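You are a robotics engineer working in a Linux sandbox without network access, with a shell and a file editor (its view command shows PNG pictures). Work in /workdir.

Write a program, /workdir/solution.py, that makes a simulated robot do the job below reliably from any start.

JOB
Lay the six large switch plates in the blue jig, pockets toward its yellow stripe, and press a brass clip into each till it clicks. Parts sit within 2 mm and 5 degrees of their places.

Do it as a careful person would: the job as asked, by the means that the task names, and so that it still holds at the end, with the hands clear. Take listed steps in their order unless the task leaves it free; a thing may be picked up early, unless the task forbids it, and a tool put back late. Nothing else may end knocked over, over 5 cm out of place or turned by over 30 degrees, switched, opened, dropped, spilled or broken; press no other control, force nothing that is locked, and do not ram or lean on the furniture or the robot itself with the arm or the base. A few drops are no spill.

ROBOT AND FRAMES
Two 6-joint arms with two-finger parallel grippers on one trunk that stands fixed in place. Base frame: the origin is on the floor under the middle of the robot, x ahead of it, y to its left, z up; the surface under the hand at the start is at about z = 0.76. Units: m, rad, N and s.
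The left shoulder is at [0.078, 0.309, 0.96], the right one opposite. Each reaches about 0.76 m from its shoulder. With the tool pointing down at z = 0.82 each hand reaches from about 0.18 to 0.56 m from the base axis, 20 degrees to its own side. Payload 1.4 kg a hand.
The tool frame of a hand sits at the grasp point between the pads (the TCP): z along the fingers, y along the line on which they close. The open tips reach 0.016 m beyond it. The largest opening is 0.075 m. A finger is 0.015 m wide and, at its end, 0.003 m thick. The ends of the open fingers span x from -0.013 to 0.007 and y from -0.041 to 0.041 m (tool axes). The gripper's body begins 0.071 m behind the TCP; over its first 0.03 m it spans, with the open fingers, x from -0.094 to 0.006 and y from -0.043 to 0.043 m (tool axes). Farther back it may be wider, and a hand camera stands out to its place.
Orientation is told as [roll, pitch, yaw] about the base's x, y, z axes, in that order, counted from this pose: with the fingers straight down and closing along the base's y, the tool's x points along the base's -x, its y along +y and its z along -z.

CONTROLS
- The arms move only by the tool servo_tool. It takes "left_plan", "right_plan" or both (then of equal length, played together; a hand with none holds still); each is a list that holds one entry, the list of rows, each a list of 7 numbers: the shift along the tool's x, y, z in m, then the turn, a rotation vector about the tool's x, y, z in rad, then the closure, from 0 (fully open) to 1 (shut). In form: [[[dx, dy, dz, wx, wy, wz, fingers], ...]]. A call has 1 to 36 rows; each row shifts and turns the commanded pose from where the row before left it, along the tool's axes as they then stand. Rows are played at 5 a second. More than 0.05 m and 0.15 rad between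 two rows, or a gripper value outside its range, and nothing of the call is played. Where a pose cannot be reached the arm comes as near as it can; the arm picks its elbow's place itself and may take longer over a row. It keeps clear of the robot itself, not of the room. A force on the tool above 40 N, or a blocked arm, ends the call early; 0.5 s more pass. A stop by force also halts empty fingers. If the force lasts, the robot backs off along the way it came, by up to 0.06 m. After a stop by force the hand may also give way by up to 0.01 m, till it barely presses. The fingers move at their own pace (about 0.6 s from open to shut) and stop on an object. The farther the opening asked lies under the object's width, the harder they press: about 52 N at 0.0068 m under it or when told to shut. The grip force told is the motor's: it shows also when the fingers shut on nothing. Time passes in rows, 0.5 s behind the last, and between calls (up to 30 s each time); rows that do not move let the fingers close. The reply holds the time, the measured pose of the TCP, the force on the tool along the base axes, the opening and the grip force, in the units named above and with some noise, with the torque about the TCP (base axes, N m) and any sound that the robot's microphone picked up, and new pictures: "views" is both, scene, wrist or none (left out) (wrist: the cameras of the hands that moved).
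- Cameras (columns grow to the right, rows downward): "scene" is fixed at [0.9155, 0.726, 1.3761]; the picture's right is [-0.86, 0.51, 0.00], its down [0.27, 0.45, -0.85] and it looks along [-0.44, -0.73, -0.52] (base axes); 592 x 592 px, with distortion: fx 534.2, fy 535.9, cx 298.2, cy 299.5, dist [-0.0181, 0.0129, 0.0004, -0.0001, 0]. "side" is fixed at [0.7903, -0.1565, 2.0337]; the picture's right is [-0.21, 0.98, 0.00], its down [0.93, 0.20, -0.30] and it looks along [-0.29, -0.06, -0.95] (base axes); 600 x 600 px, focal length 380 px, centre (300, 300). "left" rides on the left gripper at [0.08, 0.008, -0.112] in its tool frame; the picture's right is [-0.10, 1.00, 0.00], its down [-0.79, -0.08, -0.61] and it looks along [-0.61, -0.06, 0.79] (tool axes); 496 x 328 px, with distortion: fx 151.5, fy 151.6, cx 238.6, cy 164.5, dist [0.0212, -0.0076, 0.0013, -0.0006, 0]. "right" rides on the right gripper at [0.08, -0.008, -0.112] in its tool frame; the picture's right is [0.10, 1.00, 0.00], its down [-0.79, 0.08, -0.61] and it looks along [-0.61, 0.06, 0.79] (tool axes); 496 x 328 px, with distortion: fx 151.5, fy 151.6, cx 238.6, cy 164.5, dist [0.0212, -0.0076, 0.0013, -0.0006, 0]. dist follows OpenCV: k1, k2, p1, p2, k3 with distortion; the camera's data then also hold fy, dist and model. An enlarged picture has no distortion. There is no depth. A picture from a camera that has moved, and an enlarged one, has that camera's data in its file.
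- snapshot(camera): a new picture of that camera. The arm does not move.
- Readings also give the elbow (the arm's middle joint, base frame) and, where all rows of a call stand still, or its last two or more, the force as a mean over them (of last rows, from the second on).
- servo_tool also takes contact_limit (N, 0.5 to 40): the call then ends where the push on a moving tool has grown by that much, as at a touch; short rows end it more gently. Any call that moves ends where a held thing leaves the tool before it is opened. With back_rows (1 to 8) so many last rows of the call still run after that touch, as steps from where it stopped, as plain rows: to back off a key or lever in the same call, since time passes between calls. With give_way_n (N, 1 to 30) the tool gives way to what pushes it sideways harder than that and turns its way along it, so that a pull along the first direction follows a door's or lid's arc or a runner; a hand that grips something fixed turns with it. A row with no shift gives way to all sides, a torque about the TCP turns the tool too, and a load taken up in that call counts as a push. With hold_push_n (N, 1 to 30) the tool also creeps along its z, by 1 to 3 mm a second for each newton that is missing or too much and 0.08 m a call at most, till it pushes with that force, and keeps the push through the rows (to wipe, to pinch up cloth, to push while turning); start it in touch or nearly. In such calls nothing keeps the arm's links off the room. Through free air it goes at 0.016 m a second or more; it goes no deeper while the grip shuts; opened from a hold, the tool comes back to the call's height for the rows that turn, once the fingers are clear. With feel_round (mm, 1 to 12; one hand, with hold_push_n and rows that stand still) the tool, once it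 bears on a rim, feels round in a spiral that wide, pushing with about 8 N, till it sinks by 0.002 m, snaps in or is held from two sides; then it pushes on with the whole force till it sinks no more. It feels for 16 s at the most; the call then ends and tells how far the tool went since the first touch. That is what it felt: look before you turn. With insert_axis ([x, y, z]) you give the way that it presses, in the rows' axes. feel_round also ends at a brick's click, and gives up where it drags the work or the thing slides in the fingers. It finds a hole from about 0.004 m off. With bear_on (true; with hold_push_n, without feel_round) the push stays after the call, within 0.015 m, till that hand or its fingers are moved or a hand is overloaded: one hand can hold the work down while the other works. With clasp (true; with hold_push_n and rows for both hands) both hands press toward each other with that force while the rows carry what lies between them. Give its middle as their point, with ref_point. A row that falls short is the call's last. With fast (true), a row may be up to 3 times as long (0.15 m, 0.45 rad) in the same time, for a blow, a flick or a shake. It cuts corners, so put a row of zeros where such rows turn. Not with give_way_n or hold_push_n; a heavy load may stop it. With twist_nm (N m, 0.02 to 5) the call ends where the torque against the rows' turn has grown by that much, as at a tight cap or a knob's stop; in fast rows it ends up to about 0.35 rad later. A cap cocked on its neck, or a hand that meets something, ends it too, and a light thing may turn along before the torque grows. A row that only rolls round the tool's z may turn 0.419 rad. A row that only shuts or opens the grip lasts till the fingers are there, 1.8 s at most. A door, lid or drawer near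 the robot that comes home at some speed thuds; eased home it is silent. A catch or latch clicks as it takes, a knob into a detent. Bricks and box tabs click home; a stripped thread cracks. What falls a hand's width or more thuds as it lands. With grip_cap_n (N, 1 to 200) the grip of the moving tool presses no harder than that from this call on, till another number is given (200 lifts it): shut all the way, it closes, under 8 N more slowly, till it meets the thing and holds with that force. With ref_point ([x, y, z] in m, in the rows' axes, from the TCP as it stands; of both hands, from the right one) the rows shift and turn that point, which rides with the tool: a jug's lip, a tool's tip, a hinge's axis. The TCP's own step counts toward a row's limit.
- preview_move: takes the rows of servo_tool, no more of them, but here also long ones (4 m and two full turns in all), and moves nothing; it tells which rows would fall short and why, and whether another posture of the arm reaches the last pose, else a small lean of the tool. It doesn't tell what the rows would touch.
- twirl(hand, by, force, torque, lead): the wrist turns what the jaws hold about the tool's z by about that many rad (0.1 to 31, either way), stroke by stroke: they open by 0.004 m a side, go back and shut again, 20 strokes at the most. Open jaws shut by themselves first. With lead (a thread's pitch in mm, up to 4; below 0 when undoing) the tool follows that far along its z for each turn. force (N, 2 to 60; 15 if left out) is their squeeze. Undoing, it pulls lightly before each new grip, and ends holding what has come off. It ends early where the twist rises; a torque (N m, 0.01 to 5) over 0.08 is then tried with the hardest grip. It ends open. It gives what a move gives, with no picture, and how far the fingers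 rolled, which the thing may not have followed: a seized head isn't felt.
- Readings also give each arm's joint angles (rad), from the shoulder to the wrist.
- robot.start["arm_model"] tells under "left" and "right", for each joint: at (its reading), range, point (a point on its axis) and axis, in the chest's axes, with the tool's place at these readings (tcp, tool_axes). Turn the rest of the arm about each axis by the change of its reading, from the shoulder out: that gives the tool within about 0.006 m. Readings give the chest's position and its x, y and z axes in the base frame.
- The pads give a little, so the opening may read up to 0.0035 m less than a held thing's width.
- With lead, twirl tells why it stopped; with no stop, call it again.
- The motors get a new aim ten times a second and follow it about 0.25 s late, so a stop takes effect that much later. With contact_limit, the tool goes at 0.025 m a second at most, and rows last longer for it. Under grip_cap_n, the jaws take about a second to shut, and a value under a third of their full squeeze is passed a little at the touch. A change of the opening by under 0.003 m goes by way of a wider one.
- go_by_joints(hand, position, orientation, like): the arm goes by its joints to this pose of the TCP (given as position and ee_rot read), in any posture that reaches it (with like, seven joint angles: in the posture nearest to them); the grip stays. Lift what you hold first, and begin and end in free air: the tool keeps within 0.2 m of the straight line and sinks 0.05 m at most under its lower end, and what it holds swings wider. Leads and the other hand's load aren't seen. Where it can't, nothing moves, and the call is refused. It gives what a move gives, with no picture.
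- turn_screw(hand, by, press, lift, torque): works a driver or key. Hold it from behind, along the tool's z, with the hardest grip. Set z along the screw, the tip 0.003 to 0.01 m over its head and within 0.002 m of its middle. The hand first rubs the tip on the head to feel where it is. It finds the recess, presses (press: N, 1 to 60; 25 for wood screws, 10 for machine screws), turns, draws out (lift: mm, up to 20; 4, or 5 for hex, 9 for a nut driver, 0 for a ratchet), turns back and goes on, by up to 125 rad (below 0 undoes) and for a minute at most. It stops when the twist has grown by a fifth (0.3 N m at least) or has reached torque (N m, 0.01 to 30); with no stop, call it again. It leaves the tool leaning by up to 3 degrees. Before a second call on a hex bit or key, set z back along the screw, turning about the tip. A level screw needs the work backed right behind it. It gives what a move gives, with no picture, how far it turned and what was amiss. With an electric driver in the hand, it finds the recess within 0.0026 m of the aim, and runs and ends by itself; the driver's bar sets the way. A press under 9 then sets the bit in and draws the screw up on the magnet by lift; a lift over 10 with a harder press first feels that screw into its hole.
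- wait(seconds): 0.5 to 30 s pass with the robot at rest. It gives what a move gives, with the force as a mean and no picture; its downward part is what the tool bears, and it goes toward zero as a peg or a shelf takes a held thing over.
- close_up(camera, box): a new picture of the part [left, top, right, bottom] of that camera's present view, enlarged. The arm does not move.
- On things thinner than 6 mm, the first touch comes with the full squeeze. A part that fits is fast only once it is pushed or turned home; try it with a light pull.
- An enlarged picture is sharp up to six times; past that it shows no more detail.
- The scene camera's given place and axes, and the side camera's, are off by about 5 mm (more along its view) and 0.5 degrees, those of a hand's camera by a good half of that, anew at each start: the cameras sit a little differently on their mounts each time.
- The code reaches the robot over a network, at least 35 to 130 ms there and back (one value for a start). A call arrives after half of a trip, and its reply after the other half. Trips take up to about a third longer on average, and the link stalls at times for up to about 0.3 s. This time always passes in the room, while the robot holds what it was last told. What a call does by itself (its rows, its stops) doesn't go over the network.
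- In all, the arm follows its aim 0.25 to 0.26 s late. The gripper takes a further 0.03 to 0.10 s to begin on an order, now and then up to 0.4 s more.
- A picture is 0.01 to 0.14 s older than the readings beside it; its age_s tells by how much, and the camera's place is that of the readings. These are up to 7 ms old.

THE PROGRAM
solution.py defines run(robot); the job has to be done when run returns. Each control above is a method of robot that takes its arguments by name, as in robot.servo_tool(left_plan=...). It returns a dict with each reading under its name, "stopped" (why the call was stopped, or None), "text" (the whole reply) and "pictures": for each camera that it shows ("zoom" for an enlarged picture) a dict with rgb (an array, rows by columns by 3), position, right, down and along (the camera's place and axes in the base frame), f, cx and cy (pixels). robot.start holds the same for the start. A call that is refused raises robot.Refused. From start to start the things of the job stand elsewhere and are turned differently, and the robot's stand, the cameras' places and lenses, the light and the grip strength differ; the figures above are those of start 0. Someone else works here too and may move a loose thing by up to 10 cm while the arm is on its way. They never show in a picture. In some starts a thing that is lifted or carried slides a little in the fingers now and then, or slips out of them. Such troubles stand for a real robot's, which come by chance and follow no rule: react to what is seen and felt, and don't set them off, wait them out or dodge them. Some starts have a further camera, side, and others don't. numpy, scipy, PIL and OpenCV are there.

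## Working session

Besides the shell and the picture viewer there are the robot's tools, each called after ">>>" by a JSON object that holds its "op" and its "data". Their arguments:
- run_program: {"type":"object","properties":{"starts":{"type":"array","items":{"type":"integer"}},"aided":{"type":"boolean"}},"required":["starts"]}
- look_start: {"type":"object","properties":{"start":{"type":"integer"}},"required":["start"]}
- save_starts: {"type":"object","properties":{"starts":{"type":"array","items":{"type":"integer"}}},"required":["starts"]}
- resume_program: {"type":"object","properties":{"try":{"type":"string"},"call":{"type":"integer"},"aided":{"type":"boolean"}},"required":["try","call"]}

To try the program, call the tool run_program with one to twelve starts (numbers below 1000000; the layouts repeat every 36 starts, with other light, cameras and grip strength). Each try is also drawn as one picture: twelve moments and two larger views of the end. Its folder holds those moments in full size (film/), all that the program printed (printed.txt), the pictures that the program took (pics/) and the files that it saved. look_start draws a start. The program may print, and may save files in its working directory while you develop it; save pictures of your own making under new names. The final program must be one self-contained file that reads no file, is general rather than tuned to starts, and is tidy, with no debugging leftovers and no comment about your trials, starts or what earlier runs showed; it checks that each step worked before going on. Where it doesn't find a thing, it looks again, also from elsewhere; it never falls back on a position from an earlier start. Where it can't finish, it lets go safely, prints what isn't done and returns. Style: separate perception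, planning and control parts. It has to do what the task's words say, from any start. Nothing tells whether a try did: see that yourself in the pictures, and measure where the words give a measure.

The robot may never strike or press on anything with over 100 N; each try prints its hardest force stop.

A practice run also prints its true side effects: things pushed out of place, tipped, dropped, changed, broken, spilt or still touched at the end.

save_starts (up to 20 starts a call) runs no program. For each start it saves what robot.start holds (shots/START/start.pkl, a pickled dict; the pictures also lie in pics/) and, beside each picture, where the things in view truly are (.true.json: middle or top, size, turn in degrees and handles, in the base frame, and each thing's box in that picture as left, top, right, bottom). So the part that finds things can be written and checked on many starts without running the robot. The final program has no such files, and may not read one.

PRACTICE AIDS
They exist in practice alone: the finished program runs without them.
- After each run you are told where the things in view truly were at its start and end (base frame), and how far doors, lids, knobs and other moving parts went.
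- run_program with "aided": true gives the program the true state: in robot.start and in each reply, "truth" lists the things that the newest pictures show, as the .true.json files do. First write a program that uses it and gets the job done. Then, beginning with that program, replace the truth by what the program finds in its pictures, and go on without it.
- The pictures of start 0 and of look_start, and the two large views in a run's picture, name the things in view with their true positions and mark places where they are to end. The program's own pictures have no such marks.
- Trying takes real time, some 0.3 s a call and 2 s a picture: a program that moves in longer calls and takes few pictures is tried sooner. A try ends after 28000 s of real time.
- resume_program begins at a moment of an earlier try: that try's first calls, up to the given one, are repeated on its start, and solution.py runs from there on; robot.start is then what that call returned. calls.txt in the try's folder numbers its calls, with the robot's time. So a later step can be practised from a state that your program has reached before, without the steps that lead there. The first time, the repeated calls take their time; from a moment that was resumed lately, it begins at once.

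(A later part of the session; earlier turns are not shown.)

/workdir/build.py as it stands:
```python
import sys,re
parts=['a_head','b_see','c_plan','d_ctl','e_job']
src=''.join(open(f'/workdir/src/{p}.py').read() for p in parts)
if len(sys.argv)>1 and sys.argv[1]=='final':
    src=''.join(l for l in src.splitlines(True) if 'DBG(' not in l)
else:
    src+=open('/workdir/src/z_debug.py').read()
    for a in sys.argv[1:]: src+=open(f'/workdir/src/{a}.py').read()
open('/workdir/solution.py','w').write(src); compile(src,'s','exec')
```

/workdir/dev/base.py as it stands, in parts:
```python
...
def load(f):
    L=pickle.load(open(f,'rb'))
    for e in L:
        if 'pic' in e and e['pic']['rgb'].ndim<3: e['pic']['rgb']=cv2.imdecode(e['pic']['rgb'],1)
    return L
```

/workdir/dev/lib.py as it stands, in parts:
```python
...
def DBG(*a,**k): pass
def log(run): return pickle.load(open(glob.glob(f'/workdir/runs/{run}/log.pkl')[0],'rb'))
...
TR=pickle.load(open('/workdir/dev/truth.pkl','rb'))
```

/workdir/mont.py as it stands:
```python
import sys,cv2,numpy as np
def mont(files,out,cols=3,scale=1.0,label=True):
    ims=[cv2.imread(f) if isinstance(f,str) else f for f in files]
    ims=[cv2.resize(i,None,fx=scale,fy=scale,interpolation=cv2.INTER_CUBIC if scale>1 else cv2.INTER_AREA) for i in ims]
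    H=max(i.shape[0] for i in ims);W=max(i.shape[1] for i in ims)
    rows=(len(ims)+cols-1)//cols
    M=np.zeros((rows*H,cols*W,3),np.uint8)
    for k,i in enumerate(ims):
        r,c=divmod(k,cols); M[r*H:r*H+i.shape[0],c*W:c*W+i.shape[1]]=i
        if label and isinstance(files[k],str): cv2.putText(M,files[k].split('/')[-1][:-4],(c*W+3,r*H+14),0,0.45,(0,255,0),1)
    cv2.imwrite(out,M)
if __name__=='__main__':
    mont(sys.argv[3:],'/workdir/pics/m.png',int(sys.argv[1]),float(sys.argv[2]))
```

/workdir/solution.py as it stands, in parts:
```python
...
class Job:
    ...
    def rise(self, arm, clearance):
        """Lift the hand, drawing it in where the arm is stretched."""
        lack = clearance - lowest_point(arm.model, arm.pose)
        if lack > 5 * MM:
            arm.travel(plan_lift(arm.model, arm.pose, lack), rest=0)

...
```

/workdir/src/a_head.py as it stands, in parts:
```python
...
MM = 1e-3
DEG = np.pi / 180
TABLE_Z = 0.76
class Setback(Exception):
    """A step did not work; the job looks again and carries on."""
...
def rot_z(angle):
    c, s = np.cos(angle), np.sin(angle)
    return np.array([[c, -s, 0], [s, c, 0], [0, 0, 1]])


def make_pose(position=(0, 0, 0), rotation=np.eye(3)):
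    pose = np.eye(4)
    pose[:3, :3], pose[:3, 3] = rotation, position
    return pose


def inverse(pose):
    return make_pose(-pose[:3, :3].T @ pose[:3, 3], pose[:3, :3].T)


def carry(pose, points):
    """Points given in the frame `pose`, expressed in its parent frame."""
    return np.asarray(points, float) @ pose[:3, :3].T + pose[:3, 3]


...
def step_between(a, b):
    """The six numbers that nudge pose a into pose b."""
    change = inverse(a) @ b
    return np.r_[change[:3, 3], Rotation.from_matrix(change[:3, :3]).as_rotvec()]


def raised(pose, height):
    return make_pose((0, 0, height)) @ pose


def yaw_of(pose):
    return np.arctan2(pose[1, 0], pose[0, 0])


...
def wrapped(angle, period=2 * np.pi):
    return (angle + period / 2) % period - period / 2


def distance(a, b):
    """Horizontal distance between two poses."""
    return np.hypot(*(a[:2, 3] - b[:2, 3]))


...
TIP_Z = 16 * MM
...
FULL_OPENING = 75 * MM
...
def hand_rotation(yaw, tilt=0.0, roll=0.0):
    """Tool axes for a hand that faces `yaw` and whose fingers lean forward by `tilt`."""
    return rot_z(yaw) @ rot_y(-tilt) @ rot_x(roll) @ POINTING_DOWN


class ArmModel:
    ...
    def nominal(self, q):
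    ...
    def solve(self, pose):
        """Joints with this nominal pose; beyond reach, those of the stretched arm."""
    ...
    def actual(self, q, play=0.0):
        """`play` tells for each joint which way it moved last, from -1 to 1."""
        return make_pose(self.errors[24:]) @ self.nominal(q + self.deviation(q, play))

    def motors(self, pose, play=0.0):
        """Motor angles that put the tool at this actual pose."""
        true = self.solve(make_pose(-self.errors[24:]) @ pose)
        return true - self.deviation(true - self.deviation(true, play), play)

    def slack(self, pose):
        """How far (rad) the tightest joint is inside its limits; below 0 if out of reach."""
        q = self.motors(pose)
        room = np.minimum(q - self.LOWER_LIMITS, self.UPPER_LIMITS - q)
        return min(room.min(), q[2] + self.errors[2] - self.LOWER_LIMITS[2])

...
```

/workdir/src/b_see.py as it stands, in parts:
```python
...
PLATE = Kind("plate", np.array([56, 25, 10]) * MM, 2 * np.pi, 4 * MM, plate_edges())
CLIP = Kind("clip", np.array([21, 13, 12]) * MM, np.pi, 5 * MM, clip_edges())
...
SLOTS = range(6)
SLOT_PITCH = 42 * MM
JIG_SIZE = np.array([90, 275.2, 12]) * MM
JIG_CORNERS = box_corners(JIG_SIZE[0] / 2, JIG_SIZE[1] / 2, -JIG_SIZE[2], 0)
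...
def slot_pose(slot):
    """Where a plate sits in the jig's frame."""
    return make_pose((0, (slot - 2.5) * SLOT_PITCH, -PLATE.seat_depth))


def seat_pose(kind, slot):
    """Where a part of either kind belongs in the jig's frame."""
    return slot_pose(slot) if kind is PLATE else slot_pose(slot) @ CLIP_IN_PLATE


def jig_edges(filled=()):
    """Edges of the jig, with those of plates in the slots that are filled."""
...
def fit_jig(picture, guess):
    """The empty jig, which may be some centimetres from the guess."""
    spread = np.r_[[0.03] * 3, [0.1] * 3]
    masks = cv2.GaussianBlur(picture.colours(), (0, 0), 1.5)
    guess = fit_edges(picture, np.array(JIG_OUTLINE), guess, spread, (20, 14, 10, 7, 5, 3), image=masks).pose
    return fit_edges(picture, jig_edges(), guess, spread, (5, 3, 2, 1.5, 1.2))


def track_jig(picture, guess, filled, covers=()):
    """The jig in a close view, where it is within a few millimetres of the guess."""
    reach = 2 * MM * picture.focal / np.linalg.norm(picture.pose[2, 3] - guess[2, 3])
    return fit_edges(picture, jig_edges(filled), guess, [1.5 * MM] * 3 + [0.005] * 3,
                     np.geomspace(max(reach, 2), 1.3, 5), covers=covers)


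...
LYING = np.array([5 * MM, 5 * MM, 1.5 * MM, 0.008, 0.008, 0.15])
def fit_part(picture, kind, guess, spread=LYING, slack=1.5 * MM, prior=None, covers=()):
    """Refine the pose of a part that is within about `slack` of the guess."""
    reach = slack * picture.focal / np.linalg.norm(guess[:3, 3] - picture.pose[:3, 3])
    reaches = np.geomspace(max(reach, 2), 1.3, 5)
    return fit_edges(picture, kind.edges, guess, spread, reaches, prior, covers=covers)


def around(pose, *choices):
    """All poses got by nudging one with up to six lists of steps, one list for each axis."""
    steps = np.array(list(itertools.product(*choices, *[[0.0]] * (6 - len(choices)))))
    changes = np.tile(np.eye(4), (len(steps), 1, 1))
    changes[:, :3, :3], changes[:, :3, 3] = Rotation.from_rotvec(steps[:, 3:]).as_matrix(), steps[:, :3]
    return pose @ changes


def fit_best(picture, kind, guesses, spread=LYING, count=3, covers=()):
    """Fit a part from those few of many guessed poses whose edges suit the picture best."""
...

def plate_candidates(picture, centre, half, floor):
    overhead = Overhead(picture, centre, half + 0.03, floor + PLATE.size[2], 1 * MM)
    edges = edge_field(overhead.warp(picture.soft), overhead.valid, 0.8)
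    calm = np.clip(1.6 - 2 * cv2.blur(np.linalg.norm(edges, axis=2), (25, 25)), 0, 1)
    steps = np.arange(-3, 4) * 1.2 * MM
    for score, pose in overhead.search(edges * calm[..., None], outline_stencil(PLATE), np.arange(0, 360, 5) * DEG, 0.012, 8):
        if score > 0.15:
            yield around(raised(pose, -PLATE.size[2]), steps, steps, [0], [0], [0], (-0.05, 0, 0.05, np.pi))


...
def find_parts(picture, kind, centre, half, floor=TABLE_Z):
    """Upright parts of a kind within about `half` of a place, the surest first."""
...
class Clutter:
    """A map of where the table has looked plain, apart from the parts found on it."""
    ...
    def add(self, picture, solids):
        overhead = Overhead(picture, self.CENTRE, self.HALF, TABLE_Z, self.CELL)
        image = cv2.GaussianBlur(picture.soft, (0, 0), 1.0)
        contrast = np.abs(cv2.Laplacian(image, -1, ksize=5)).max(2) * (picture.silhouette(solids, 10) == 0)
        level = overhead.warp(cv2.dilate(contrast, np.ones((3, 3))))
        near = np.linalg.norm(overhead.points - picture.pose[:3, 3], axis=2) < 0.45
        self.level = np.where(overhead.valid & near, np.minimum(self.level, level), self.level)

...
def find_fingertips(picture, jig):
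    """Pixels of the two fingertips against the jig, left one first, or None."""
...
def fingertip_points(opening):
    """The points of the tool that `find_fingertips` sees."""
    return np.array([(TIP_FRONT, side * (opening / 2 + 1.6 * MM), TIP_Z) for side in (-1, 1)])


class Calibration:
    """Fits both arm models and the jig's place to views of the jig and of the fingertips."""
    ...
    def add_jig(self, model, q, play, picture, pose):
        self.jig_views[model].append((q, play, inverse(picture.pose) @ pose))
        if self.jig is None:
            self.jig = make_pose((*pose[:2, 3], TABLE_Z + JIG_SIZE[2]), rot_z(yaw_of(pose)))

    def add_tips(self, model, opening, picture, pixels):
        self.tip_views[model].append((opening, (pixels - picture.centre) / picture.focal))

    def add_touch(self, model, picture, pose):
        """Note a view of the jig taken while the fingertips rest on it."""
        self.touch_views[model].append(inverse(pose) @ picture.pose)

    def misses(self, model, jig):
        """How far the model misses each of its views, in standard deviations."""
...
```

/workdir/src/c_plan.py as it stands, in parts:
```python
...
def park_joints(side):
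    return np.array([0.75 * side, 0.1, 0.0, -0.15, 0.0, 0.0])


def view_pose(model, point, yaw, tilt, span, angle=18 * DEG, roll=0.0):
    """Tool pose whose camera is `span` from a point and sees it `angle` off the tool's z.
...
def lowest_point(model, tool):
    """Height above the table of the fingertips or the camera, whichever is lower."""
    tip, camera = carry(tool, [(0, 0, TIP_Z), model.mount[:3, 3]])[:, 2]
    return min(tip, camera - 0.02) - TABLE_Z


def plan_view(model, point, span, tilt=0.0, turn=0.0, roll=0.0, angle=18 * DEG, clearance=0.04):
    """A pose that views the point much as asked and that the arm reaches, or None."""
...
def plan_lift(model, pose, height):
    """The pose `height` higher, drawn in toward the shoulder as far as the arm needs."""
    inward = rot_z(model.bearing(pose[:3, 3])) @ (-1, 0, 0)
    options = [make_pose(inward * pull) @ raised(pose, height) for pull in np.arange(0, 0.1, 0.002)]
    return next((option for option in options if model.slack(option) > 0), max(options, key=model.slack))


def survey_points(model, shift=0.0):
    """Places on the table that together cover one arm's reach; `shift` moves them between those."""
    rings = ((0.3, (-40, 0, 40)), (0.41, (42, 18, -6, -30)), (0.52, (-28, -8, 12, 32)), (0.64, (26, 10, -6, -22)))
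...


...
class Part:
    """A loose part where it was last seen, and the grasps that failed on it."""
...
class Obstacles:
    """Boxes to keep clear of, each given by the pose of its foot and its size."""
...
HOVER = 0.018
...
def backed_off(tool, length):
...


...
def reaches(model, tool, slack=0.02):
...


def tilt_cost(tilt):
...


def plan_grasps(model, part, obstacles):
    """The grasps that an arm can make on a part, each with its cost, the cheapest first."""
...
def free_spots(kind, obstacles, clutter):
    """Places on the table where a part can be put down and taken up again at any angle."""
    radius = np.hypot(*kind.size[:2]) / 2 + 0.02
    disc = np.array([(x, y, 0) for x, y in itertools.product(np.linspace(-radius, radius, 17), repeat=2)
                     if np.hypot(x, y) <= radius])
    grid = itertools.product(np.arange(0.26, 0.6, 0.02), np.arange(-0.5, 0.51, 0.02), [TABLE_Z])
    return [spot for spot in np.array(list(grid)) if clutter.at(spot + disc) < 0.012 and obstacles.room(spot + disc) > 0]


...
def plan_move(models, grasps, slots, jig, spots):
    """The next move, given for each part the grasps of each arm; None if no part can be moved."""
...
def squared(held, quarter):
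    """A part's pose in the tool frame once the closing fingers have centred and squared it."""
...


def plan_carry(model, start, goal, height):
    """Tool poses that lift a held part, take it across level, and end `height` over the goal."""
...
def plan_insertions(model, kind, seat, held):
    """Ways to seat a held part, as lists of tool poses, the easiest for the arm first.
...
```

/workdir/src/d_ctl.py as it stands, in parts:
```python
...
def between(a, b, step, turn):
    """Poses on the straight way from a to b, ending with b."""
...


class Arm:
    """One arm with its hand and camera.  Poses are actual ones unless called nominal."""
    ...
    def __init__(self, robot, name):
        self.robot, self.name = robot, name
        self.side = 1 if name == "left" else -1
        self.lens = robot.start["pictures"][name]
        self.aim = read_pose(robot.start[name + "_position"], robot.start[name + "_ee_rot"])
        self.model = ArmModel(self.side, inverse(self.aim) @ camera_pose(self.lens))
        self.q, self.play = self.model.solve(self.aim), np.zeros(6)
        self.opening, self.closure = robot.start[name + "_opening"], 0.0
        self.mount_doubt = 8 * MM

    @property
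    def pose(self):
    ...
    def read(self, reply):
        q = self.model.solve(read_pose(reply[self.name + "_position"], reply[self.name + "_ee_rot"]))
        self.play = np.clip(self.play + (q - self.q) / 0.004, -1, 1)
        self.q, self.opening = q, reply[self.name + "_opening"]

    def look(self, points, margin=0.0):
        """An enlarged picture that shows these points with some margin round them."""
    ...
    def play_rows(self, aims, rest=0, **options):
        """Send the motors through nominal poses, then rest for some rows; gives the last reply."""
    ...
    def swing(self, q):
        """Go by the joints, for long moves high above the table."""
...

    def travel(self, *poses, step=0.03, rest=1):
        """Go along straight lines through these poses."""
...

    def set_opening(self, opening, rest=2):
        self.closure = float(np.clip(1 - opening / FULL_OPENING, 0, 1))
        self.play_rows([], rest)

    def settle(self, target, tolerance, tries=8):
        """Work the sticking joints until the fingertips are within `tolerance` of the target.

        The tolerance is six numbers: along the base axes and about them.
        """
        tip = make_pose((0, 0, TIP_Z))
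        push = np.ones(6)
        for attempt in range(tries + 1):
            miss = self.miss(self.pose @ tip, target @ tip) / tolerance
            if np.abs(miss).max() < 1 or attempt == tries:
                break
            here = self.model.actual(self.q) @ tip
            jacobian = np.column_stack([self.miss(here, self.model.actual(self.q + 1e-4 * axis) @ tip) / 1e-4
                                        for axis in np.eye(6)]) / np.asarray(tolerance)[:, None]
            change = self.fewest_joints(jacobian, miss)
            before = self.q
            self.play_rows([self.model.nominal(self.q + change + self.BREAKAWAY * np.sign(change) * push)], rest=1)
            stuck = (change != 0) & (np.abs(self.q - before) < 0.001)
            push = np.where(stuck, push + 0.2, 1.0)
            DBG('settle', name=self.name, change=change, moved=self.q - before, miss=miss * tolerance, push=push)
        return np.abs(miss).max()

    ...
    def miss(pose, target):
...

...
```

```bash
cd /workdir && python3 - <<'E'
s=open('src/d_ctl.py').read()
s=s.replace('''        self.mount_doubt = 8 * MM
''','''        self.mount_doubt = 8 * MM
        self.lift, self.clicked = 0.0, False
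''')
s=s.replace('''        self.q, self.opening = q, reply[self.name + "_opening"]
''','''        self.q, self.opening, self.lift = q, reply[self.name + "_opening"], reply[self.name + "_force"][2]
        self.clicked |= "click" in reply["text"]
''')
s=s.replace('''    def settle(self''','''    def press(self, start, depth):
        """Push down by aiming `depth` under a nominal pose; the soft joints turn that into force."""
        self.play_rows(between(self.aim, raised(start, -depth), 3 * MM, 0.05), rest=1)

    def relax(self):
        """Aim where the arm is, so that it stops pushing."""
        self.play_rows(between(self.aim, self.model.nominal(self.q), 8 * MM, 0.05))

    def settle(self''')
open('src/d_ctl.py','w').write(s)
E
cat > src/e_job.py <<'E'


# ======================================================================
# The job
# ======================================================================

class Bench:
    """What is known of the work place, and the moves of the empty hands that find it out."""

    # Views for calibration: place along the jig toward the arm's side, span, tilt, turn, roll.
    CALIBRATION_VIEWS = ((0.04, 0.30, 0, 0.5, 0.0), (0.05, 0.25, 0, -0.6, 0.15), (0.0, 0.26, 0.5, 0.0, 0.0),
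                         (-0.08, 0.25, 0.6, 0.3, 0.0), (-0.03, 0.24, 0.1, 0.9, -0.2), (0.05, 0.22, 0, 1.4, 0.0),
                         (0.06, 0.21, 0, 0.6, 0.0))

    def __init__(self, robot):
        self.arms = [Arm(robot, "left"), Arm(robot, "right")]
        self.calibration = Calibration([arm.model for arm in self.arms])
        self.clutter = Clutter()
        self.loose = []
        self.seated = {PLATE: set(), CLIP: set()}

    @property
    def jig(self):
        return self.calibration.jig

    def obstacles(self, but=None):
        boxes = [(raised(self.jig, -JIG_SIZE[2]), JIG_SIZE)]
        boxes += [(self.jig @ seat_pose(kind, slot), kind.size) for kind in self.seated for slot in self.seated[kind]]
        return Obstacles(boxes + [(part.pose, part.kind.size) for part in self.loose if part is not but])

    def park(self, arm):
        if np.abs(arm.q - park_joints(arm.side)).max() > 0.1:
            arm.rise(0.08)
            arm.swing(park_joints(arm.side))

    def fly(self, arm, pose):
        """Take an empty hand to a pose above the things on the table, with the other arm out of the way."""
        for other in self.arms:
            if other is not arm:
                self.park(other)
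        q = arm.model.motors(pose)
        for clearance in (0.04, 0.06, 0.09, 0.12):
            arm.rise(clearance)
            way = [arm.model.actual(arm.q + (q - arm.q) * share) for share in np.linspace(0.1, 0.9, 9)]
            if min(lowest_point(arm.model, step) for step in way) > 0.034:
                break
        arm.swing(q)

    def find_jig(self, arm):
        for x, y in ((0.42, 0.0), (0.42, 0.12), (0.42, -0.12), (0.55, 0.0), (0.34, 0.0)):
            point = np.array([x, y, TABLE_Z])
            pose = plan_view(arm.model, point, 0.34, turn=0.3 * arm.side, clearance=0.12)
            if pose is not None:
                self.fly(arm, pose)
                picture = arm.look([point], 0.22)
                fit = find_jig(picture)
                DBG('findjig', picture=picture, fit=fit, edges=jig_edges())
                if fit:
                    self.calibration.add_jig(arm.model, arm.q, arm.play, picture, fit.pose)
                    self.calibration.solve([arm.model])
                    return
        raise Setback("the jig is not to be seen")

    def view_jig(self, arm):
        known = len(self.calibration.jig_views[arm.model]) > 2
        picture = arm.look(carry(self.jig, JIG_CORNERS), 0.015 if known else 0.05)
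        fit = fit_jig(picture, self.jig)
        DBG('jig', picture=picture, fit=fit, edges=jig_edges())
        if fit.score > 0.8 and fit.seen > 0.4:
            self.calibration.add_jig(arm.model, arm.q, arm.play, picture, fit.pose)
            self.calibration.solve([arm.model])

    def view_fingertips(self, arm):
        """Look at the fingertips with the jig's blue face behind them."""
        for along, back in ((0.04, 0.008), (0.02, 0.0), (0.05, 0.016), (0.0, 0.008)):
            point = carry(self.jig, (-back, along * arm.side, 0))
            poses = [view_pose(arm.model, point, yaw_of(self.jig), tilt, 0.195, 30 * DEG) for tilt in (0, 0.15, 0.3)]
            self.fly(arm, next((pose for pose in poses if arm.model.slack(pose) > 0.02), poses[-1]))
            self.view_jig(arm)
            views = []
            for opening in (0.02, 0.062):
                arm.set_opening(opening, rest=4)
                picture = arm.look(carry(arm.pose, fingertip_points(arm.opening)), 0.012)
                pixels = find_fingertips(picture, self.jig)
                DBG('tips', picture=picture, pixels=pixels, opening=arm.opening, name=arm.name)
                if pixels is not None:
                    views.append((arm.opening, picture, pixels))
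            if len(views) == 2:
                for view in views:
                    self.calibration.add_tips(arm.model, *view)
                self.calibration.solve([arm.model])
                if np.abs(self.calibration.misses(arm.model, self.jig)[-2:]).max() < 4:
                    arm.mount_doubt = 0.4 * MM
                    return
                self.calibration.tip_views[arm.model].clear()
        raise Setback(f"the {arm.name} camera does not show its fingertips")

    def touch_jig(self, arm):
        """Rest the fingertips on the jig on both sides of a slot, to learn how far they reach."""
        rest = self.jig @ make_pose((0, 1.5 * SLOT_PITCH * arm.side, TIP_Z), hand_rotation(0))
        if not reaches(arm.model, rest):
            return
        arm.closure = 1 - (SLOT_PITCH - 3 * MM) / FULL_OPENING
        self.fly(arm, plan_lift(arm.model, rest, 0.03))
        arm.travel(raised(rest, 6 * MM), step=8 * MM)
        arm.travel(raised(rest, -6 * MM), step=2 * MM)
        picture = arm.look(carry(rest, [(0, 0, TIP_Z)]), 0.07)
        fit = track_jig(picture, self.jig, ())
        DBG('touch', picture=picture, fit=fit, edges=jig_edges(), tip=carry(inverse(fit.pose) @ arm.pose, (0, 0, TIP_Z)), by_model=carry(inverse(self.jig) @ arm.pose, (0, 0, TIP_Z)), lift=arm.lift)
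        if fit.score > 0.8 and arm.pose[2, 3] > rest[2, 3] - 4 * MM:
            self.calibration.add_jig(arm.model, arm.q, arm.play, picture, fit.pose)
            self.calibration.add_touch(arm.model, picture, fit.pose)
        arm.closure = 0.0
        arm.rise(0.04)

    def calibrate(self):
        """Learn the jig's place, and where each hand and its camera truly are."""
        for arm in self.arms:
            self.find_jig(arm)
            for number, (along, span, tilt, turn, roll) in enumerate(self.CALIBRATION_VIEWS):
                if number == 3:
                    self.view_fingertips(arm)
                point = carry(self.jig, (0, along * arm.side, 0))
                pose = plan_view(arm.model, point, span, tilt, turn * arm.side, roll * arm.side)
                if pose is not None:
                    self.fly(arm, pose)
                    self.view_jig(arm)
            self.touch_jig(arm)
            self.calibration.solve(self.calibration.models[:self.arms.index(arm) + 1])
        DBG('cal', jig=self.jig, errors=[a.model.errors for a in self.arms], misses=[[round(float(abs(x).max()), 1) for x in self.calibration.misses(a.model, self.jig)] for a in self.arms])

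    def examine(self, arm, point, span, margin, half, **view):
        """Look at the table within `half` of a point and bring the list of loose parts up to date."""
        pose = plan_view(arm.model, point, span, **view)
        if pose is None:
            return []
        arm.closure = 0.0
        self.fly(arm, pose)
        picture = arm.look([point], margin)
        seen = []
        for kind in (PLATE, CLIP):
            if len(self.seated[kind]) < len(SLOTS):
                for fit in find_parts(picture, kind, point[:2], half):
                    if (np.abs(carry(inverse(self.jig), fit.pose[:3, 3])[:2]) > JIG_SIZE[:2] / 2).any():
                        seen.append(self.note(kind, fit.pose))
        self.clutter.add(picture, [carry(part.pose, part.kind.corners) for part in seen])
        DBG('examine', picture=picture, point=point, fits=[dict(kind=p.kind.name, pose=p.pose, score=0, seen=0) for p in seen])
        return seen

    def note(self, kind, pose):
        """The loose part at this pose, newly listed if it was not known."""
        part = next((p for p in self.loose if p.kind is kind and distance(p.pose, pose) < kind.size[1]), None)
        if part is None:
            part = Part(kind, pose)
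            self.loose.append(part)
        part.pose = levelled(pose, part.pose, kind.period)
        return part

    def missing(self, kind):
        return len(SLOTS) - len(self.seated[kind]) - sum(part.kind is kind for part in self.loose)

    def survey(self, shift=0.0):
        for arm in reversed(self.arms):
            for point in survey_points(arm.model, shift):
                self.examine(arm, point, 0.30, 0.09, 0.14)

    def search(self, kind, place, attempt):
        """Look for missing parts, first round a place and then everywhere."""
        nearby = [place + rot_z(attempt + angle) @ (out, 0, 0)
                  for out, angle in ((0, 0), (0.075, 0), (0.075, np.pi / 2), (0.075, np.pi), (0.075, -np.pi / 2))]
        views = [(min(self.arms, key=lambda arm: np.linalg.norm(place - arm.model.base)), point) for point in nearby]
        views += [(arm, point) for arm in self.arms for point in survey_points(arm.model, (attempt + 1) % 3 - 1)]
        for arm, point in views:
            self.examine(arm, point, 0.30, 0.09, 0.14, turn=0.3 * (attempt % 3 - 1))
            if self.missing(kind) <= 0:
                return


class Job:
    """The moves that handle the parts."""

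    CARRY_HEIGHT = {PLATE: 0.028, CLIP: 0.034}

    def __init__(self, robot):
        self.bench = Bench(robot)
        self.arm_of = {arm.model: arm for arm in self.bench.arms}
        self.last_place = None

    def plan(self, kind):
        bench = self.bench
        slots = [slot for slot in SLOTS if slot not in bench.seated[kind] and (kind is PLATE or slot in bench.seated[PLATE])]
        grasps = {part: {model: plan_grasps(model, part, bench.obstacles(but=part)) for model in self.arm_of}
                  for part in bench.loose if part.kind is kind}
        return plan_move(list(self.arm_of), grasps, slots, bench.jig, free_spots(kind, bench.obstacles(), bench.clutter))

    def confirm(self, arm, part):
        """Look closely at a part; tells whether it and its neighbours lie as they were known."""
        bench, before, count = self.bench, part.pose, len(self.bench.loose)
        self.last_place = np.r_[before[:2, 3], TABLE_Z]
        if part not in bench.examine(arm, self.last_place, 0.22, 0.055, 0.05, angle=20 * DEG):
            bench.loose.remove(part)
            raise Setback(f"a {part.kind.name} is no longer where it was")
        change = step_between(before, part.pose)
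        return count == len(bench.loose) and np.abs(change[:2]).max() < 6 * MM and abs(change[5]) < 0.15

    def pick(self, arm, part, grasp):
        """Take hold of a part; gives its pose in the tool frame."""
        kind, hold = part.kind, grasp.hold
        arm.closure = 1 - (grasp.width + 2 * grasp.gap) / FULL_OPENING
        self.bench.fly(arm, plan_lift(arm.model, backed_off(part.pose @ hold, HOVER), 0.025))
        arm.travel(backed_off(part.pose @ hold, HOVER), step=0.012)
        picture = arm.look(carry(part.pose, kind.corners), 0.008)
        steps = np.arange(-3, 4) * MM
        guesses = around(part.pose, steps, steps, [0], [0], [0], (-0.06, 0, 0.06))
        fit = fit_best(picture, kind, guesses, LYING * (1, 1, 0.5 if kind is PLATE else 0.1, 1, 1, 1), count=2)
        DBG('hover', picture=picture, fit=fit, kind=kind, was=part.pose)
        if fit.score < 0.6:
            raise Setback(f"the {kind.name} is not under the hand")
        part.pose = levelled(fit.pose, part.pose, kind.period)
        tool = part.pose @ hold
        lateral = min(grasp.gap / 3, 1.5 * MM)
        arm.settle(backed_off(tool, HOVER), (lateral, lateral, 4 * MM, 0.03, 0.03, 0.02), 4)
        arm.travel(tool, step=0.006)
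        if arm.settle(tool, (2 * MM, 2 * MM, 0.8 * MM, 0.02, 0.02, 0.03), 5) > 2.5:
            raise Setback(f"the fingers do not get down beside the {kind.name}")
        held = inverse(arm.pose) @ part.pose
        arm.set_opening(0, rest=3)
        DBG('grip', miss=arm.miss(arm.pose, tool), opening=arm.opening, width=grasp.width, z=part.pose[2, 3])
        if not -4.5 * MM < arm.opening - grasp.width < 1.5 * MM:
            raise Setback(f"the fingers did not close on the {kind.name}")
        return squared(held, grasp.quarter)

    def release(self, arm, width):
        arm.relax()
        arm.set_opening(width + 7 * MM)
        arm.travel(backed_off(arm.pose, HOVER), step=5 * MM, rest=0)

    def measure(self, arm, move, held):
        """From one picture: the held part's pose in the tool frame, and the pose of its goal."""
        bench, kind, goal = self.bench, move.part.kind, move.goal
        frame = goal if move.slot is None else bench.jig @ slot_pose(move.slot)
        picture = arm.look(np.r_[carry(frame, PLATE.corners), carry(arm.pose @ held, kind.corners)], 0.018)
        fit = fit_held(picture, kind, arm.pose @ held, move.grasp.quarter)
        DBG('held', picture=picture, fit=fit, kind=kind, was=arm.pose @ held, tool=arm.pose)
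        if move.slot is not None:
            jig = track_jig(picture, bench.jig, bench.seated[PLATE], [carry(fit.pose, kind.corners)])
            DBG('track', picture=picture, fit=jig, edges=jig_edges(bench.seated[PLATE]), was=bench.jig)
            goal = jig.pose @ inverse(bench.jig) @ goal
        return inverse(arm.pose) @ fit.pose, goal

    def put_down(self, arm, move, held):
        held, goal = self.measure(arm, move, held)
        tool = goal @ inverse(held)
        arm.travel(raised(tool, 6 * MM), step=8 * MM, rest=0)
        arm.travel(raised(tool, -3 * MM), step=2 * MM)
        move.part.pose = levelled(arm.pose @ held, goal, 2 * np.pi)
        move.part.failed.clear()
        self.bench.loose.append(move.part)
        self.release(arm, move.grasp.width)

    def insert(self, arm, move, held):
        """Work the held part into its seat; gives the part's pose in the tool frame."""
        kind = move.part.kind
        for attempt in range(5):
            held, seat = self.measure(arm, move, held)
            ways = plan_insertions(arm.model, kind, seat, held)
            if not ways:
                break
            way = ways[attempt // 2 % len(ways)]
            arm.travel(plan_lift(arm.model, way[0], 4 * MM), way[0], step=8 * MM)
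            arm.settle(way[0], (1 * MM, 1 * MM, 2 * MM, 0.03, 0.02, 0.012), 3)
            arm.travel(*way[1:], step=2.5 * MM)
            held, seat = self.measure(arm, move, held)
            off = step_between(seat, arm.pose @ held)
            DBG('inserted', kind=kind, off=off * 1e3, attempt=attempt, lift=arm.lift, clicked=arm.clicked, slot=move.slot)
            if np.abs(off[:2]).max() < 1.7 * MM:
                return held
            arm.relax()
            arm.travel(plan_lift(arm.model, arm.pose, 0.012), step=4 * MM)
        raise Setback(f"the {kind.name} does not go into its seat")

    def press_home(self, arm):
        """Push down ever harder until the clip clicks."""
        arm.relax()
        start = arm.aim
        for depth in np.arange(8, 60, 4) * MM:
            if arm.clicked or arm.lift > 33:
                break
            arm.press(start, depth)
            DBG('press', depth=depth, lift=arm.lift, z=arm.pose[2, 3], clicked=arm.clicked)
        return arm.clicked

    def inspect(self, arm, kind, slot):
        """Tell whether the part under the hand sits in its seat."""
        bench = self.bench
        arm.closure = 0.0
        arm.travel(plan_lift(arm.model, arm.pose, 0.02))
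        picture = arm.look(carry(bench.jig @ slot_pose(slot), PLATE.corners), 0.02)
        seat = seat_pose(kind, slot)
        jig = track_jig(picture, bench.jig, bench.seated[PLATE], [carry(bench.jig @ seat, kind.corners)])
        fit = fit_part(picture, kind, jig.pose @ seat, np.r_[[2 * MM] * 3, 0.08, 0.05, 0.05])
        off = step_between(jig.pose @ seat, fit.pose)
        DBG('inspect', picture=picture, fit=fit, kind=kind, off=off * 1e3, slot=slot)
        return fit.score > 0.6 and np.abs(carry(inverse(jig.pose @ seat) @ fit.pose, kind.corners) - kind.corners).max() < 2.5 * MM

    def make(self, move):
        bench, arm, part, grasp = self.bench, self.arm_of[move.model], move.part, move.grasp
        kind = part.kind
        DBG('move', kind=kind, arm=arm.name, grasp=(grasp.quarter, grasp.tilt, grasp.ahead, grasp.gap), cost=move.cost, slot=move.slot, pose=part.pose, goal=move.goal)
        part.failed.append((arm.side, grasp.quarter))
        held = self.pick(arm, part, grasp)
        bench.loose.remove(part)
        try:
            arm.travel(*plan_carry(arm.model, arm.pose, move.goal @ inverse(held), TABLE_Z + self.CARRY_HEIGHT[kind] - move.goal[2, 3]))
            if move.slot is None:
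                return self.put_down(arm, move, held)
            arm.clicked = False
            held = self.insert(arm, move, held)
            if kind is CLIP and not self.press_home(arm):
                raise Setback("the clip did not click")
        finally:
            self.last_place = np.r_[(arm.pose @ held)[:2, 3], TABLE_Z]
        self.release(arm, grasp.width)
        if not self.inspect(arm, kind, move.slot) and kind is PLATE:
            raise Setback(f"the {kind.name} does not sit in its seat")
        bench.seated[kind].add(move.slot)

    def recover(self):
        for arm in self.bench.arms:
            if arm.closure > 0:
                self.release(arm, arm.opening)
                arm.closure = 0.0
                arm.rise(0.04)

    def place_all(self, kind):
        bench, searches = self.bench, 0
        for _ in range(30):
            if len(bench.seated[kind]) == len(SLOTS if kind is PLATE else bench.seated[PLATE]):
                return
            try:
                move = self.plan(kind)
                if move is None or bench.missing(kind) > 0 and self.last_place is not None:
                    if searches == 3:
                        return
                    place, self.last_place = self.last_place, None
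                    bench.search(kind, bench.jig[:3, 3] if place is None else place, searches)
                    searches += move is None
                elif self.confirm(self.arm_of[move.model], move.part):
                    self.make(move)
            except Setback as setback:
                DBG('setback', text=str(setback))
                print(f"Setback: {setback}.")
                self.recover()

    def work(self):
        self.bench.calibrate()
        self.bench.survey()
        for kind in (PLATE, CLIP):
            self.place_all(kind)
        for arm in self.bench.arms:
            self.bench.park(arm)


def run(robot):
    job = Job(robot)
    job.work()
    print({kind.name: sorted(slots) for kind, slots in job.bench.seated.items()})
E
python3 - <<'E'
s=open('/workdir/src/d_ctl.py').read()
s=s.replace('''    def set_opening(self''','''    def rise(self, clearance):
        """Lift the hand that far above the table, drawing it in where the arm is stretched."""
        lack = clearance - lowest_point(self.model, self.pose)
        if lack > 5 * MM:
            self.travel(plan_lift(self.model, self.pose, lack), rest=0)

    def set_opening(self''')
open('/workdir/src/d_ctl.py','w').write(s)
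s=open('/workdir/src/a_head.py').read()
s=s.replace('''def distance(a, b):''','''def levelled(pose, like, period):
    """The pose set upright and turned by whole periods to face most nearly as `like` does."""
    return make_pose(pose[:3, 3], rot_z(yaw_of(like) + wrapped(yaw_of(pose) - yaw_of(like), period)))


def distance(a, b):''')
open('/workdir/src/a_head.py','w').write(s)
s=open('/workdir/src/b_see.py').read()
s=s.replace('''def plate_candidates(''','''def fit_held(picture, kind, guess, quarter):
    """Refine the pose of a part in the fingers, which close along its y axis if `quarter` is even."""
    axis = 1 - quarter % 2
    spread = np.array([2 * MM, 2 * MM, 0.5 * MM, 0.01, 0.01, 0.01])
    spread[axis], spread[3 + axis] = 0.4 * MM, 0.03
    return fit_part(picture, kind, guess, spread, 1.5 * MM)


def plate_candidates(''')
open('/workdir/src/b_see.py','w').write(s)
E
cat > /tmp/simplan.py <<'E'
exec(open('/workdir/dev/lib.py').read())
import time
st=pickle.load(open('shots/0/start.pkl','rb')); JT=pickle.load(open('dev/jigtrue.pkl','rb'))
class R: start=st
for s in map(int,sys.argv[1:]):
    job=Job(R); b=job.bench; b.calibration.jig=make_pose((*JT[s],0.772)); t0=time.time()
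    b.clutter.level[:]=0; b.clutter.level[int((JT[s][0]+0.07-0.45)/0.002)+275:]=1
    for t in TR[s]:
        if 'large' in t['name'] or 'brass' in t['name']:
            b.loose.append(Part(PLATE if 'large' in t['name'] else CLIP,make_pose((*t['centre'][:2],0.76),rot_z(t['yaw']*DEG))))
    out=[]
    for kind in (PLATE,CLIP):
        for n in range(20):
            if len(b.seated[kind])==6: break
            m=job.plan(kind)
            if m is None: out.append('NONE'); break
            g=m.grasp; out.append('%s%s%s%s%s'%('RL'[m.model.side>0],g.quarter,'t%d'%round(g.tilt/DEG) if g.tilt else '','!%.0f'%m.cost if m.cost-tilt_cost(g.tilt)>1.4 else '','>%d'%m.slot if m.slot is not None else '>s'))
            if m.slot is None: m.part.pose=m.goal
            else: b.loose.remove(m.part); b.seated[kind].add(m.slot)
        out.append('|')
    print(s,len(out)-2,'%.0fs'%(time.time()-t0),' '.join(out),flush=True)
E
python3 /tmp/simplan.py 0 1 2 3
```

```text
0 15 13s R0>3 R0>1 R0>0 R0>2 R0t15>5 R0t24>s L0!25>4 | L0>5 L2>4 L0>3 L0t15>1 L2t30>s L2t30>s R0!28>2 R0!28>0 |
1 16 15s R0>0 R0>1 R1t15>3 R2t9>s R2t24>s L1t24>s L0!25>5 L0!25>2 L0!25>4 | L0>4 L0>5 L2>1 L2>2 L0>3 L3t24>s L0!28>0 |
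2 15 18s R0>0 R0>3 R0>1 R1t9>4 R1t9>2 R1t27>s L3!25>5 | R0t3>1 L1>5 L2t9>4 R3t9>3 L1t33>s L0t48>s R2!28>2 R0!28>0 |
3 15 16s R0>0 R0>3 R0>1 R0t15>5 R2t15>s R1t42>s L0!25>2 L0!25>4 | R0>0 L0>5 L2>3 L0>4 L0>2 L0t21>s R0!28>1 |
```

```bash
cd /workdir && sed -i 's/disc = np.array(\[(x, y, 0) for x, y/disc = np.array([(x, y, 5 * MM) for x, y/' src/c_plan.py && (python3 /tmp/simplan.py $(seq 0 17) > /tmp/p1.txt & python3 /tmp/simplan.py $(seq 18 35) > /tmp/p2.txt; wait; cat /tmp/p1.txt /tmp/p2.txt)
```

```text
0 15 14s R0>3 R0>1 R0>0 R0>2 R0t15>5 R0t24>s R0>4 | L0>5 L2>4 L0>3 L0t15>1 L2t30>s R3t15!3>0 L2t30>s L2t6>2 |
1 16 14s R0>0 R0>1 R1t15>3 R2t9>s L0>4 R2t24>s L0>2 L1t24>s L0>5 | L0>4 L0>5 L2>1 L2>2 L0>3 L3t24>s L0>0 |
2 15 16s R0>0 R0>3 R0>1 R1t9>4 R1t9>2 R1t27>s L0>5 | R0t3>1 L1>5 L2t9>4 R3t9>3 L1t33>s R3>2 L0t48>s R0>0 |
3 15 14s R0>0 R0>3 R0>1 R0t15>5 R2t15>s R1>2 R1t42>s R0>4 | R0>0 L0>5 L2>3 L0>4 L0>2 L0t21>s L0t3>1 |
4 15 13s R0>1 R0>0 R0t6>2 R0t15>3 R2t18>s L0>4 R1t27>s L3>5 | L0>5 L0>3 L2>4 L0>2 L2t12>1 R2t24>s L0>0 |
5 14 14s R0>0 R0>2 R1>1 R1t3>3 R1t12>4 R2t21>s L0>5 | L0>5 L0>2 L0>4 L0>1 L3>3 L2t24>s R0>0 |
6 13 12s R0>0 R0>1 R1>3 R1>2 R0t15>5 R0t15>4 | L0>3 L0>5 L0>4 L0t6>1 R3t3>0 L0t18>s L0>2 |
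7 17 18s R0>1 R1>0 R1t12>5 R1t21>s L0>4 R1t21>s R0>2 R1t27>s R0>3 | L2>5 L0>4 L2t9>3 L2t15>2 L2>s R0>1 L3t21>s R0>0 |
8 16 15s R0>1 R0>4 R0>2 R0>0 L0t12>5 R2t6>s R1>3 | L2>5 L0>4 L1>3 L3t21>s L0>2 R3t27>s R0>0 L2t36>s R0>1 |
9 15 14s R0>0 R0>1 R0t6>2 R0t15>3 R2>s L0>4 R2t39>s L0>5 | L0>0 L2>3 L0>5 L2>4 L0>2 L2t24>s L2>1 |
10 14 14s R0>4 R0>1 R0>2 R1>5 R3t15>0 R1t15>3 | R0>0 L0>5 L1>4 L0t6>3 L0t21>s R2>2 L3t21>s R1>1 |
11 15 14s R0>0 L1t15>5 R1t15>3 R0t21>s L0t9>4 R3t21>s R0>1 R1t21>s L3>2 | L2>0 L0>5 L0>4 L0>3 L2>1 L3t15>2 |
12 15 15s R0>0 R1>1 R0>2 R0t12>4 R2>s L0>5 R0t24>s R0t3>3 | L2>3 L0>5 L2>2 L2>4 L1>1 L0t33>s R0>0 |
13 15 17s R0>0 R0>1 R0t6>2 R1t15>3 R2t39>s L0>5 R3t39>s L3>4 | L0>4 L0>2 L1>3 L2t12>5 L3t15>0 L2t30>s L2t6>1 |
14 13 14s R0>0 R0>5 R1>4 R3>1 R1t9>2 R1t27>s R0>3 | R0>0 L0>4 L2>5 R3>1 L0t6>3 L3t15!3>2 |
15 15 17s R0>0 R1>1 R1t6>2 R0t15>3 R0>s L0>4 R3t24>s L1>5 | L2>2 L0>5 L2>3 L0>4 L2t12>0 L0t24>s R0>1 |
16 16 14s R0>0 R0>1 R1>2 R0t12>5 R2t12>s L0>4 R3t36>s R0>3 | R0>0 L0>3 L0>4 L2>5 L2t21>s L2>2 L1t27>s L0t3>1 |
17 13 12s R0>0 R0>2 R0t3>3 R1>1 R0t12>4 R2t24>s L0>5 | R0>0 L0>4 L0>3 L0>5 L0>2 L1t15>1 |
18 15 13s R0>2 R0>4 R0>1 R0>3 R0>0 R3t18>s R0>5 | R0>1 L0>5 L0>4 L0t6>3 R3t18>s R0>0 L0t24>s R2>2 |
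19 13 12s R0>0 R0>1 R0>4 R1>3 R1>2 R0t15>5 | L0>5 L0>4 L0>2 L0>3 L1t15!3>0 L2t21>s L2t3>1 |
20 14 14s R0>0 R0>4 R1>1 R1>2 R1>5 R2t24>s R1>3 | L0>5 L2>4 L2t6>2 L3>3 L0t15>1 L2t21>s R0>0 |
21 15 13s R0>0 R0>2 R1>1 R1t12>5 R2t21>s L0>4 R3t24>s R0>3 | L0>2 L0>5 L0>4 L0>3 L0t15>0 L0t24>s L0t3>1 |
22 13 14s R0>1 R0>0 R0>5 R0>3 R0>2 R1t36>s R0>4 | R0>0 R0>1 L2>5 L0>4 L2t6>3 L1t15!3>2 |
23 16 15s R0>0 R0>1 R1>2 R1t12>4 R2>s L0>5 R2t21>s R1t3>3 | L0>1 L0>4 L0>5 L0>3 L2t24>s L2>2 R0t30>s R0>0 |
24 16 15s R0>4 R0>0 R0t15>5 R2>s R1>1 R2>s R1>2 R2t24>s R1>3 | L0>5 L0>4 L0>3 L1>2 L1t15>0 L1t24>s L0t3>1 |
25 13 12s R0>1 R0>3 R1>2 R1>5 R1>0 R0t27>s R0>4 | R0>2 L2>3 L0>5 L0>4 R2t3>1 R2t15>0 |
26 13 12s R0>0 R0>4 R1>3 R0t3>2 R0t12>5 R2t21>s R1>1 | L2>2 L0>5 L2>3 L2>4 L2t3>1 L2t15>0 |
27 13 13s R0>1 R0>0 R0>2 R1>3 R0t12>5 R3t15>s R0>4 | L0>3 L0>2 L0>4 L0>5 L2t9>1 L2t15>0 |
28 12 13s R0>0 R0>4 R0>3 R0>1 R1>2 R1t12>5 | R2>0 L0>4 R0>2 L0>5 R3>1 L1>3 |
29 13 13s R0>0 L3>4 R1>1 R1t6>2 R1t15>3 L1t15>5 | L2>4 L0>5 L0>2 L0>3 L0t9>1 L0t30>s L0>0 |
30 14 14s R0>2 R0>3 R0>1 R3>0 R1t9>5 R0t45>s R0>4 | L0>3 L2>5 R2>0 L1>4 R3>1 L0t18>s L0t6>2 |
31 16 14s R0>0 R0>1 L1t12>5 R1t15!3>3 R3>s L1>4 R1t18>s L3>2 | R0>0 L2>4 L0>5 L1>3 R3t27>s R0>1 L1t36>s L0>2 |
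32 14 14s R0>0 R0>1 L0>5 R0t15>3 R1t12>2 R2>s L0>4 | L0>5 L1>0 L1>3 L3>4 L1t15>2 L2t30>s R0>1 |
33 15 14s R0>0 R0>3 R0>2 R0>1 R0t12>5 R3t18>s R0>4 | L0>4 L2>5 L2>3 L0t15>0 L1t21>s L0>2 L0t27>s R0>1 |
34 15 15s R0>0 R0t6>2 R1>1 R0t15>3 L2t18>s L1>5 R0t30>s L0>4 | L2>5 L0>2 L1>4 L3>3 L0t12>0 L1t24>s L0t6>1 |
35 13 13s R0>4 R0>0 R0>2 R1>3 R1>1 R2t42!8>s R1>5 | L0>4 L2>5 L2>3 R2>1 L0t6>2 R0t9>0 |
```

```bash
cd /workdir && python3 build.py && cat > dev/trace.py <<'E'
exec(open('/workdir/dev/lib.py').read())
run=sys.argv[1]; a=int(sys.argv[2]) if len(sys.argv)>2 else 0; b=int(sys.argv[3]) if len(sys.argv)>3 else 1e9
def f(v,n=1): return '['+' '.join(f'{x:.{n}f}' for x in np.ravel(v))+']'
for e in log(run):
    if not a<=e['call']<=b: continue
    t=e['tag']; p=f"{e['call']}"
    if t=='touch': print(p,'touch tip',f(e['tip']*1e3),'model',f(e['by_model']*1e3),'F',e['lift'],'%.2f'%e['fit']['score'])
    elif t=='cal': print(p,'cal',e['misses'])
    elif t=='move': g=e['grasp']; print(f"\n{p} t{e['t']:.0f} {e['kind']} {e['arm'][0]} q{g[0]} t{g[1]/DEG:.0f} a{g[2]*1e3:.0f} g{g[3]*1e3:.1f} {f(e['pose'][:3,3],3)}>{e['slot'] if e['slot'] is not None else f(e['goal'][:2,3],2)}",end=' ')
    elif t=='hover': print(f"hov {e['fit']['score']:.2f}{f(step_between(e['was'],e['fit']['pose'])[:3]*1e3)}",end=' ')
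    elif t=='grip': print(f"grip{f(e['miss'][:3]*1e3)} o{(e['opening']-e['width'])*1e3:.1f}",end=' ')
    elif t=='held': d=step_between(e['was'],e['fit']['pose'])*1e3; print(f"h{e['fit']['score']:.2f}"+(f(d[:3])+f(d[3:],0) if abs(d[:3]).max()>1 or abs(d[3:]).max()>25 else ''),end=' ')
    elif t=='track': d=step_between(e['was'],e['fit']['pose'])*1e3; print((f"j{e['fit']['score']:.2f}"+f(d[:3])+' ') if abs(d[:3]).max()>1.5 or e['fit']['score']<0.8 else '',end='')
    elif t=='inserted': print(f"IN{f(e['off'][:3])}"+('click' if e['clicked'] else ''),end=' ')
    elif t=='press': print(f"p{e['depth']*1e3:.0f}:{e['lift']:.0f}N"+('click' if e['clicked'] else ''),end=' ')
    elif t=='inspect': print(f"insp{e['fit']['score']:.2f}{f(e['off'][:3])}{f(e['off'][3:],0)}",end=' ')
    elif t=='setback': print(f"\n  {p} SETBACK {e['text']}",end=' ')
    elif t=='call' and 'text' in e['r']:
        x=[l for l in e['r']['text'].split('\n') if l and not l.startswith(('left_','right_','chest','t:')) and 'picture' not in l and e['n']!='close_up']
        if x: print('<'+p+' '+' '.join(x)[:110]+'>',end=' ')
print()
E
```

```text
(no output)
```

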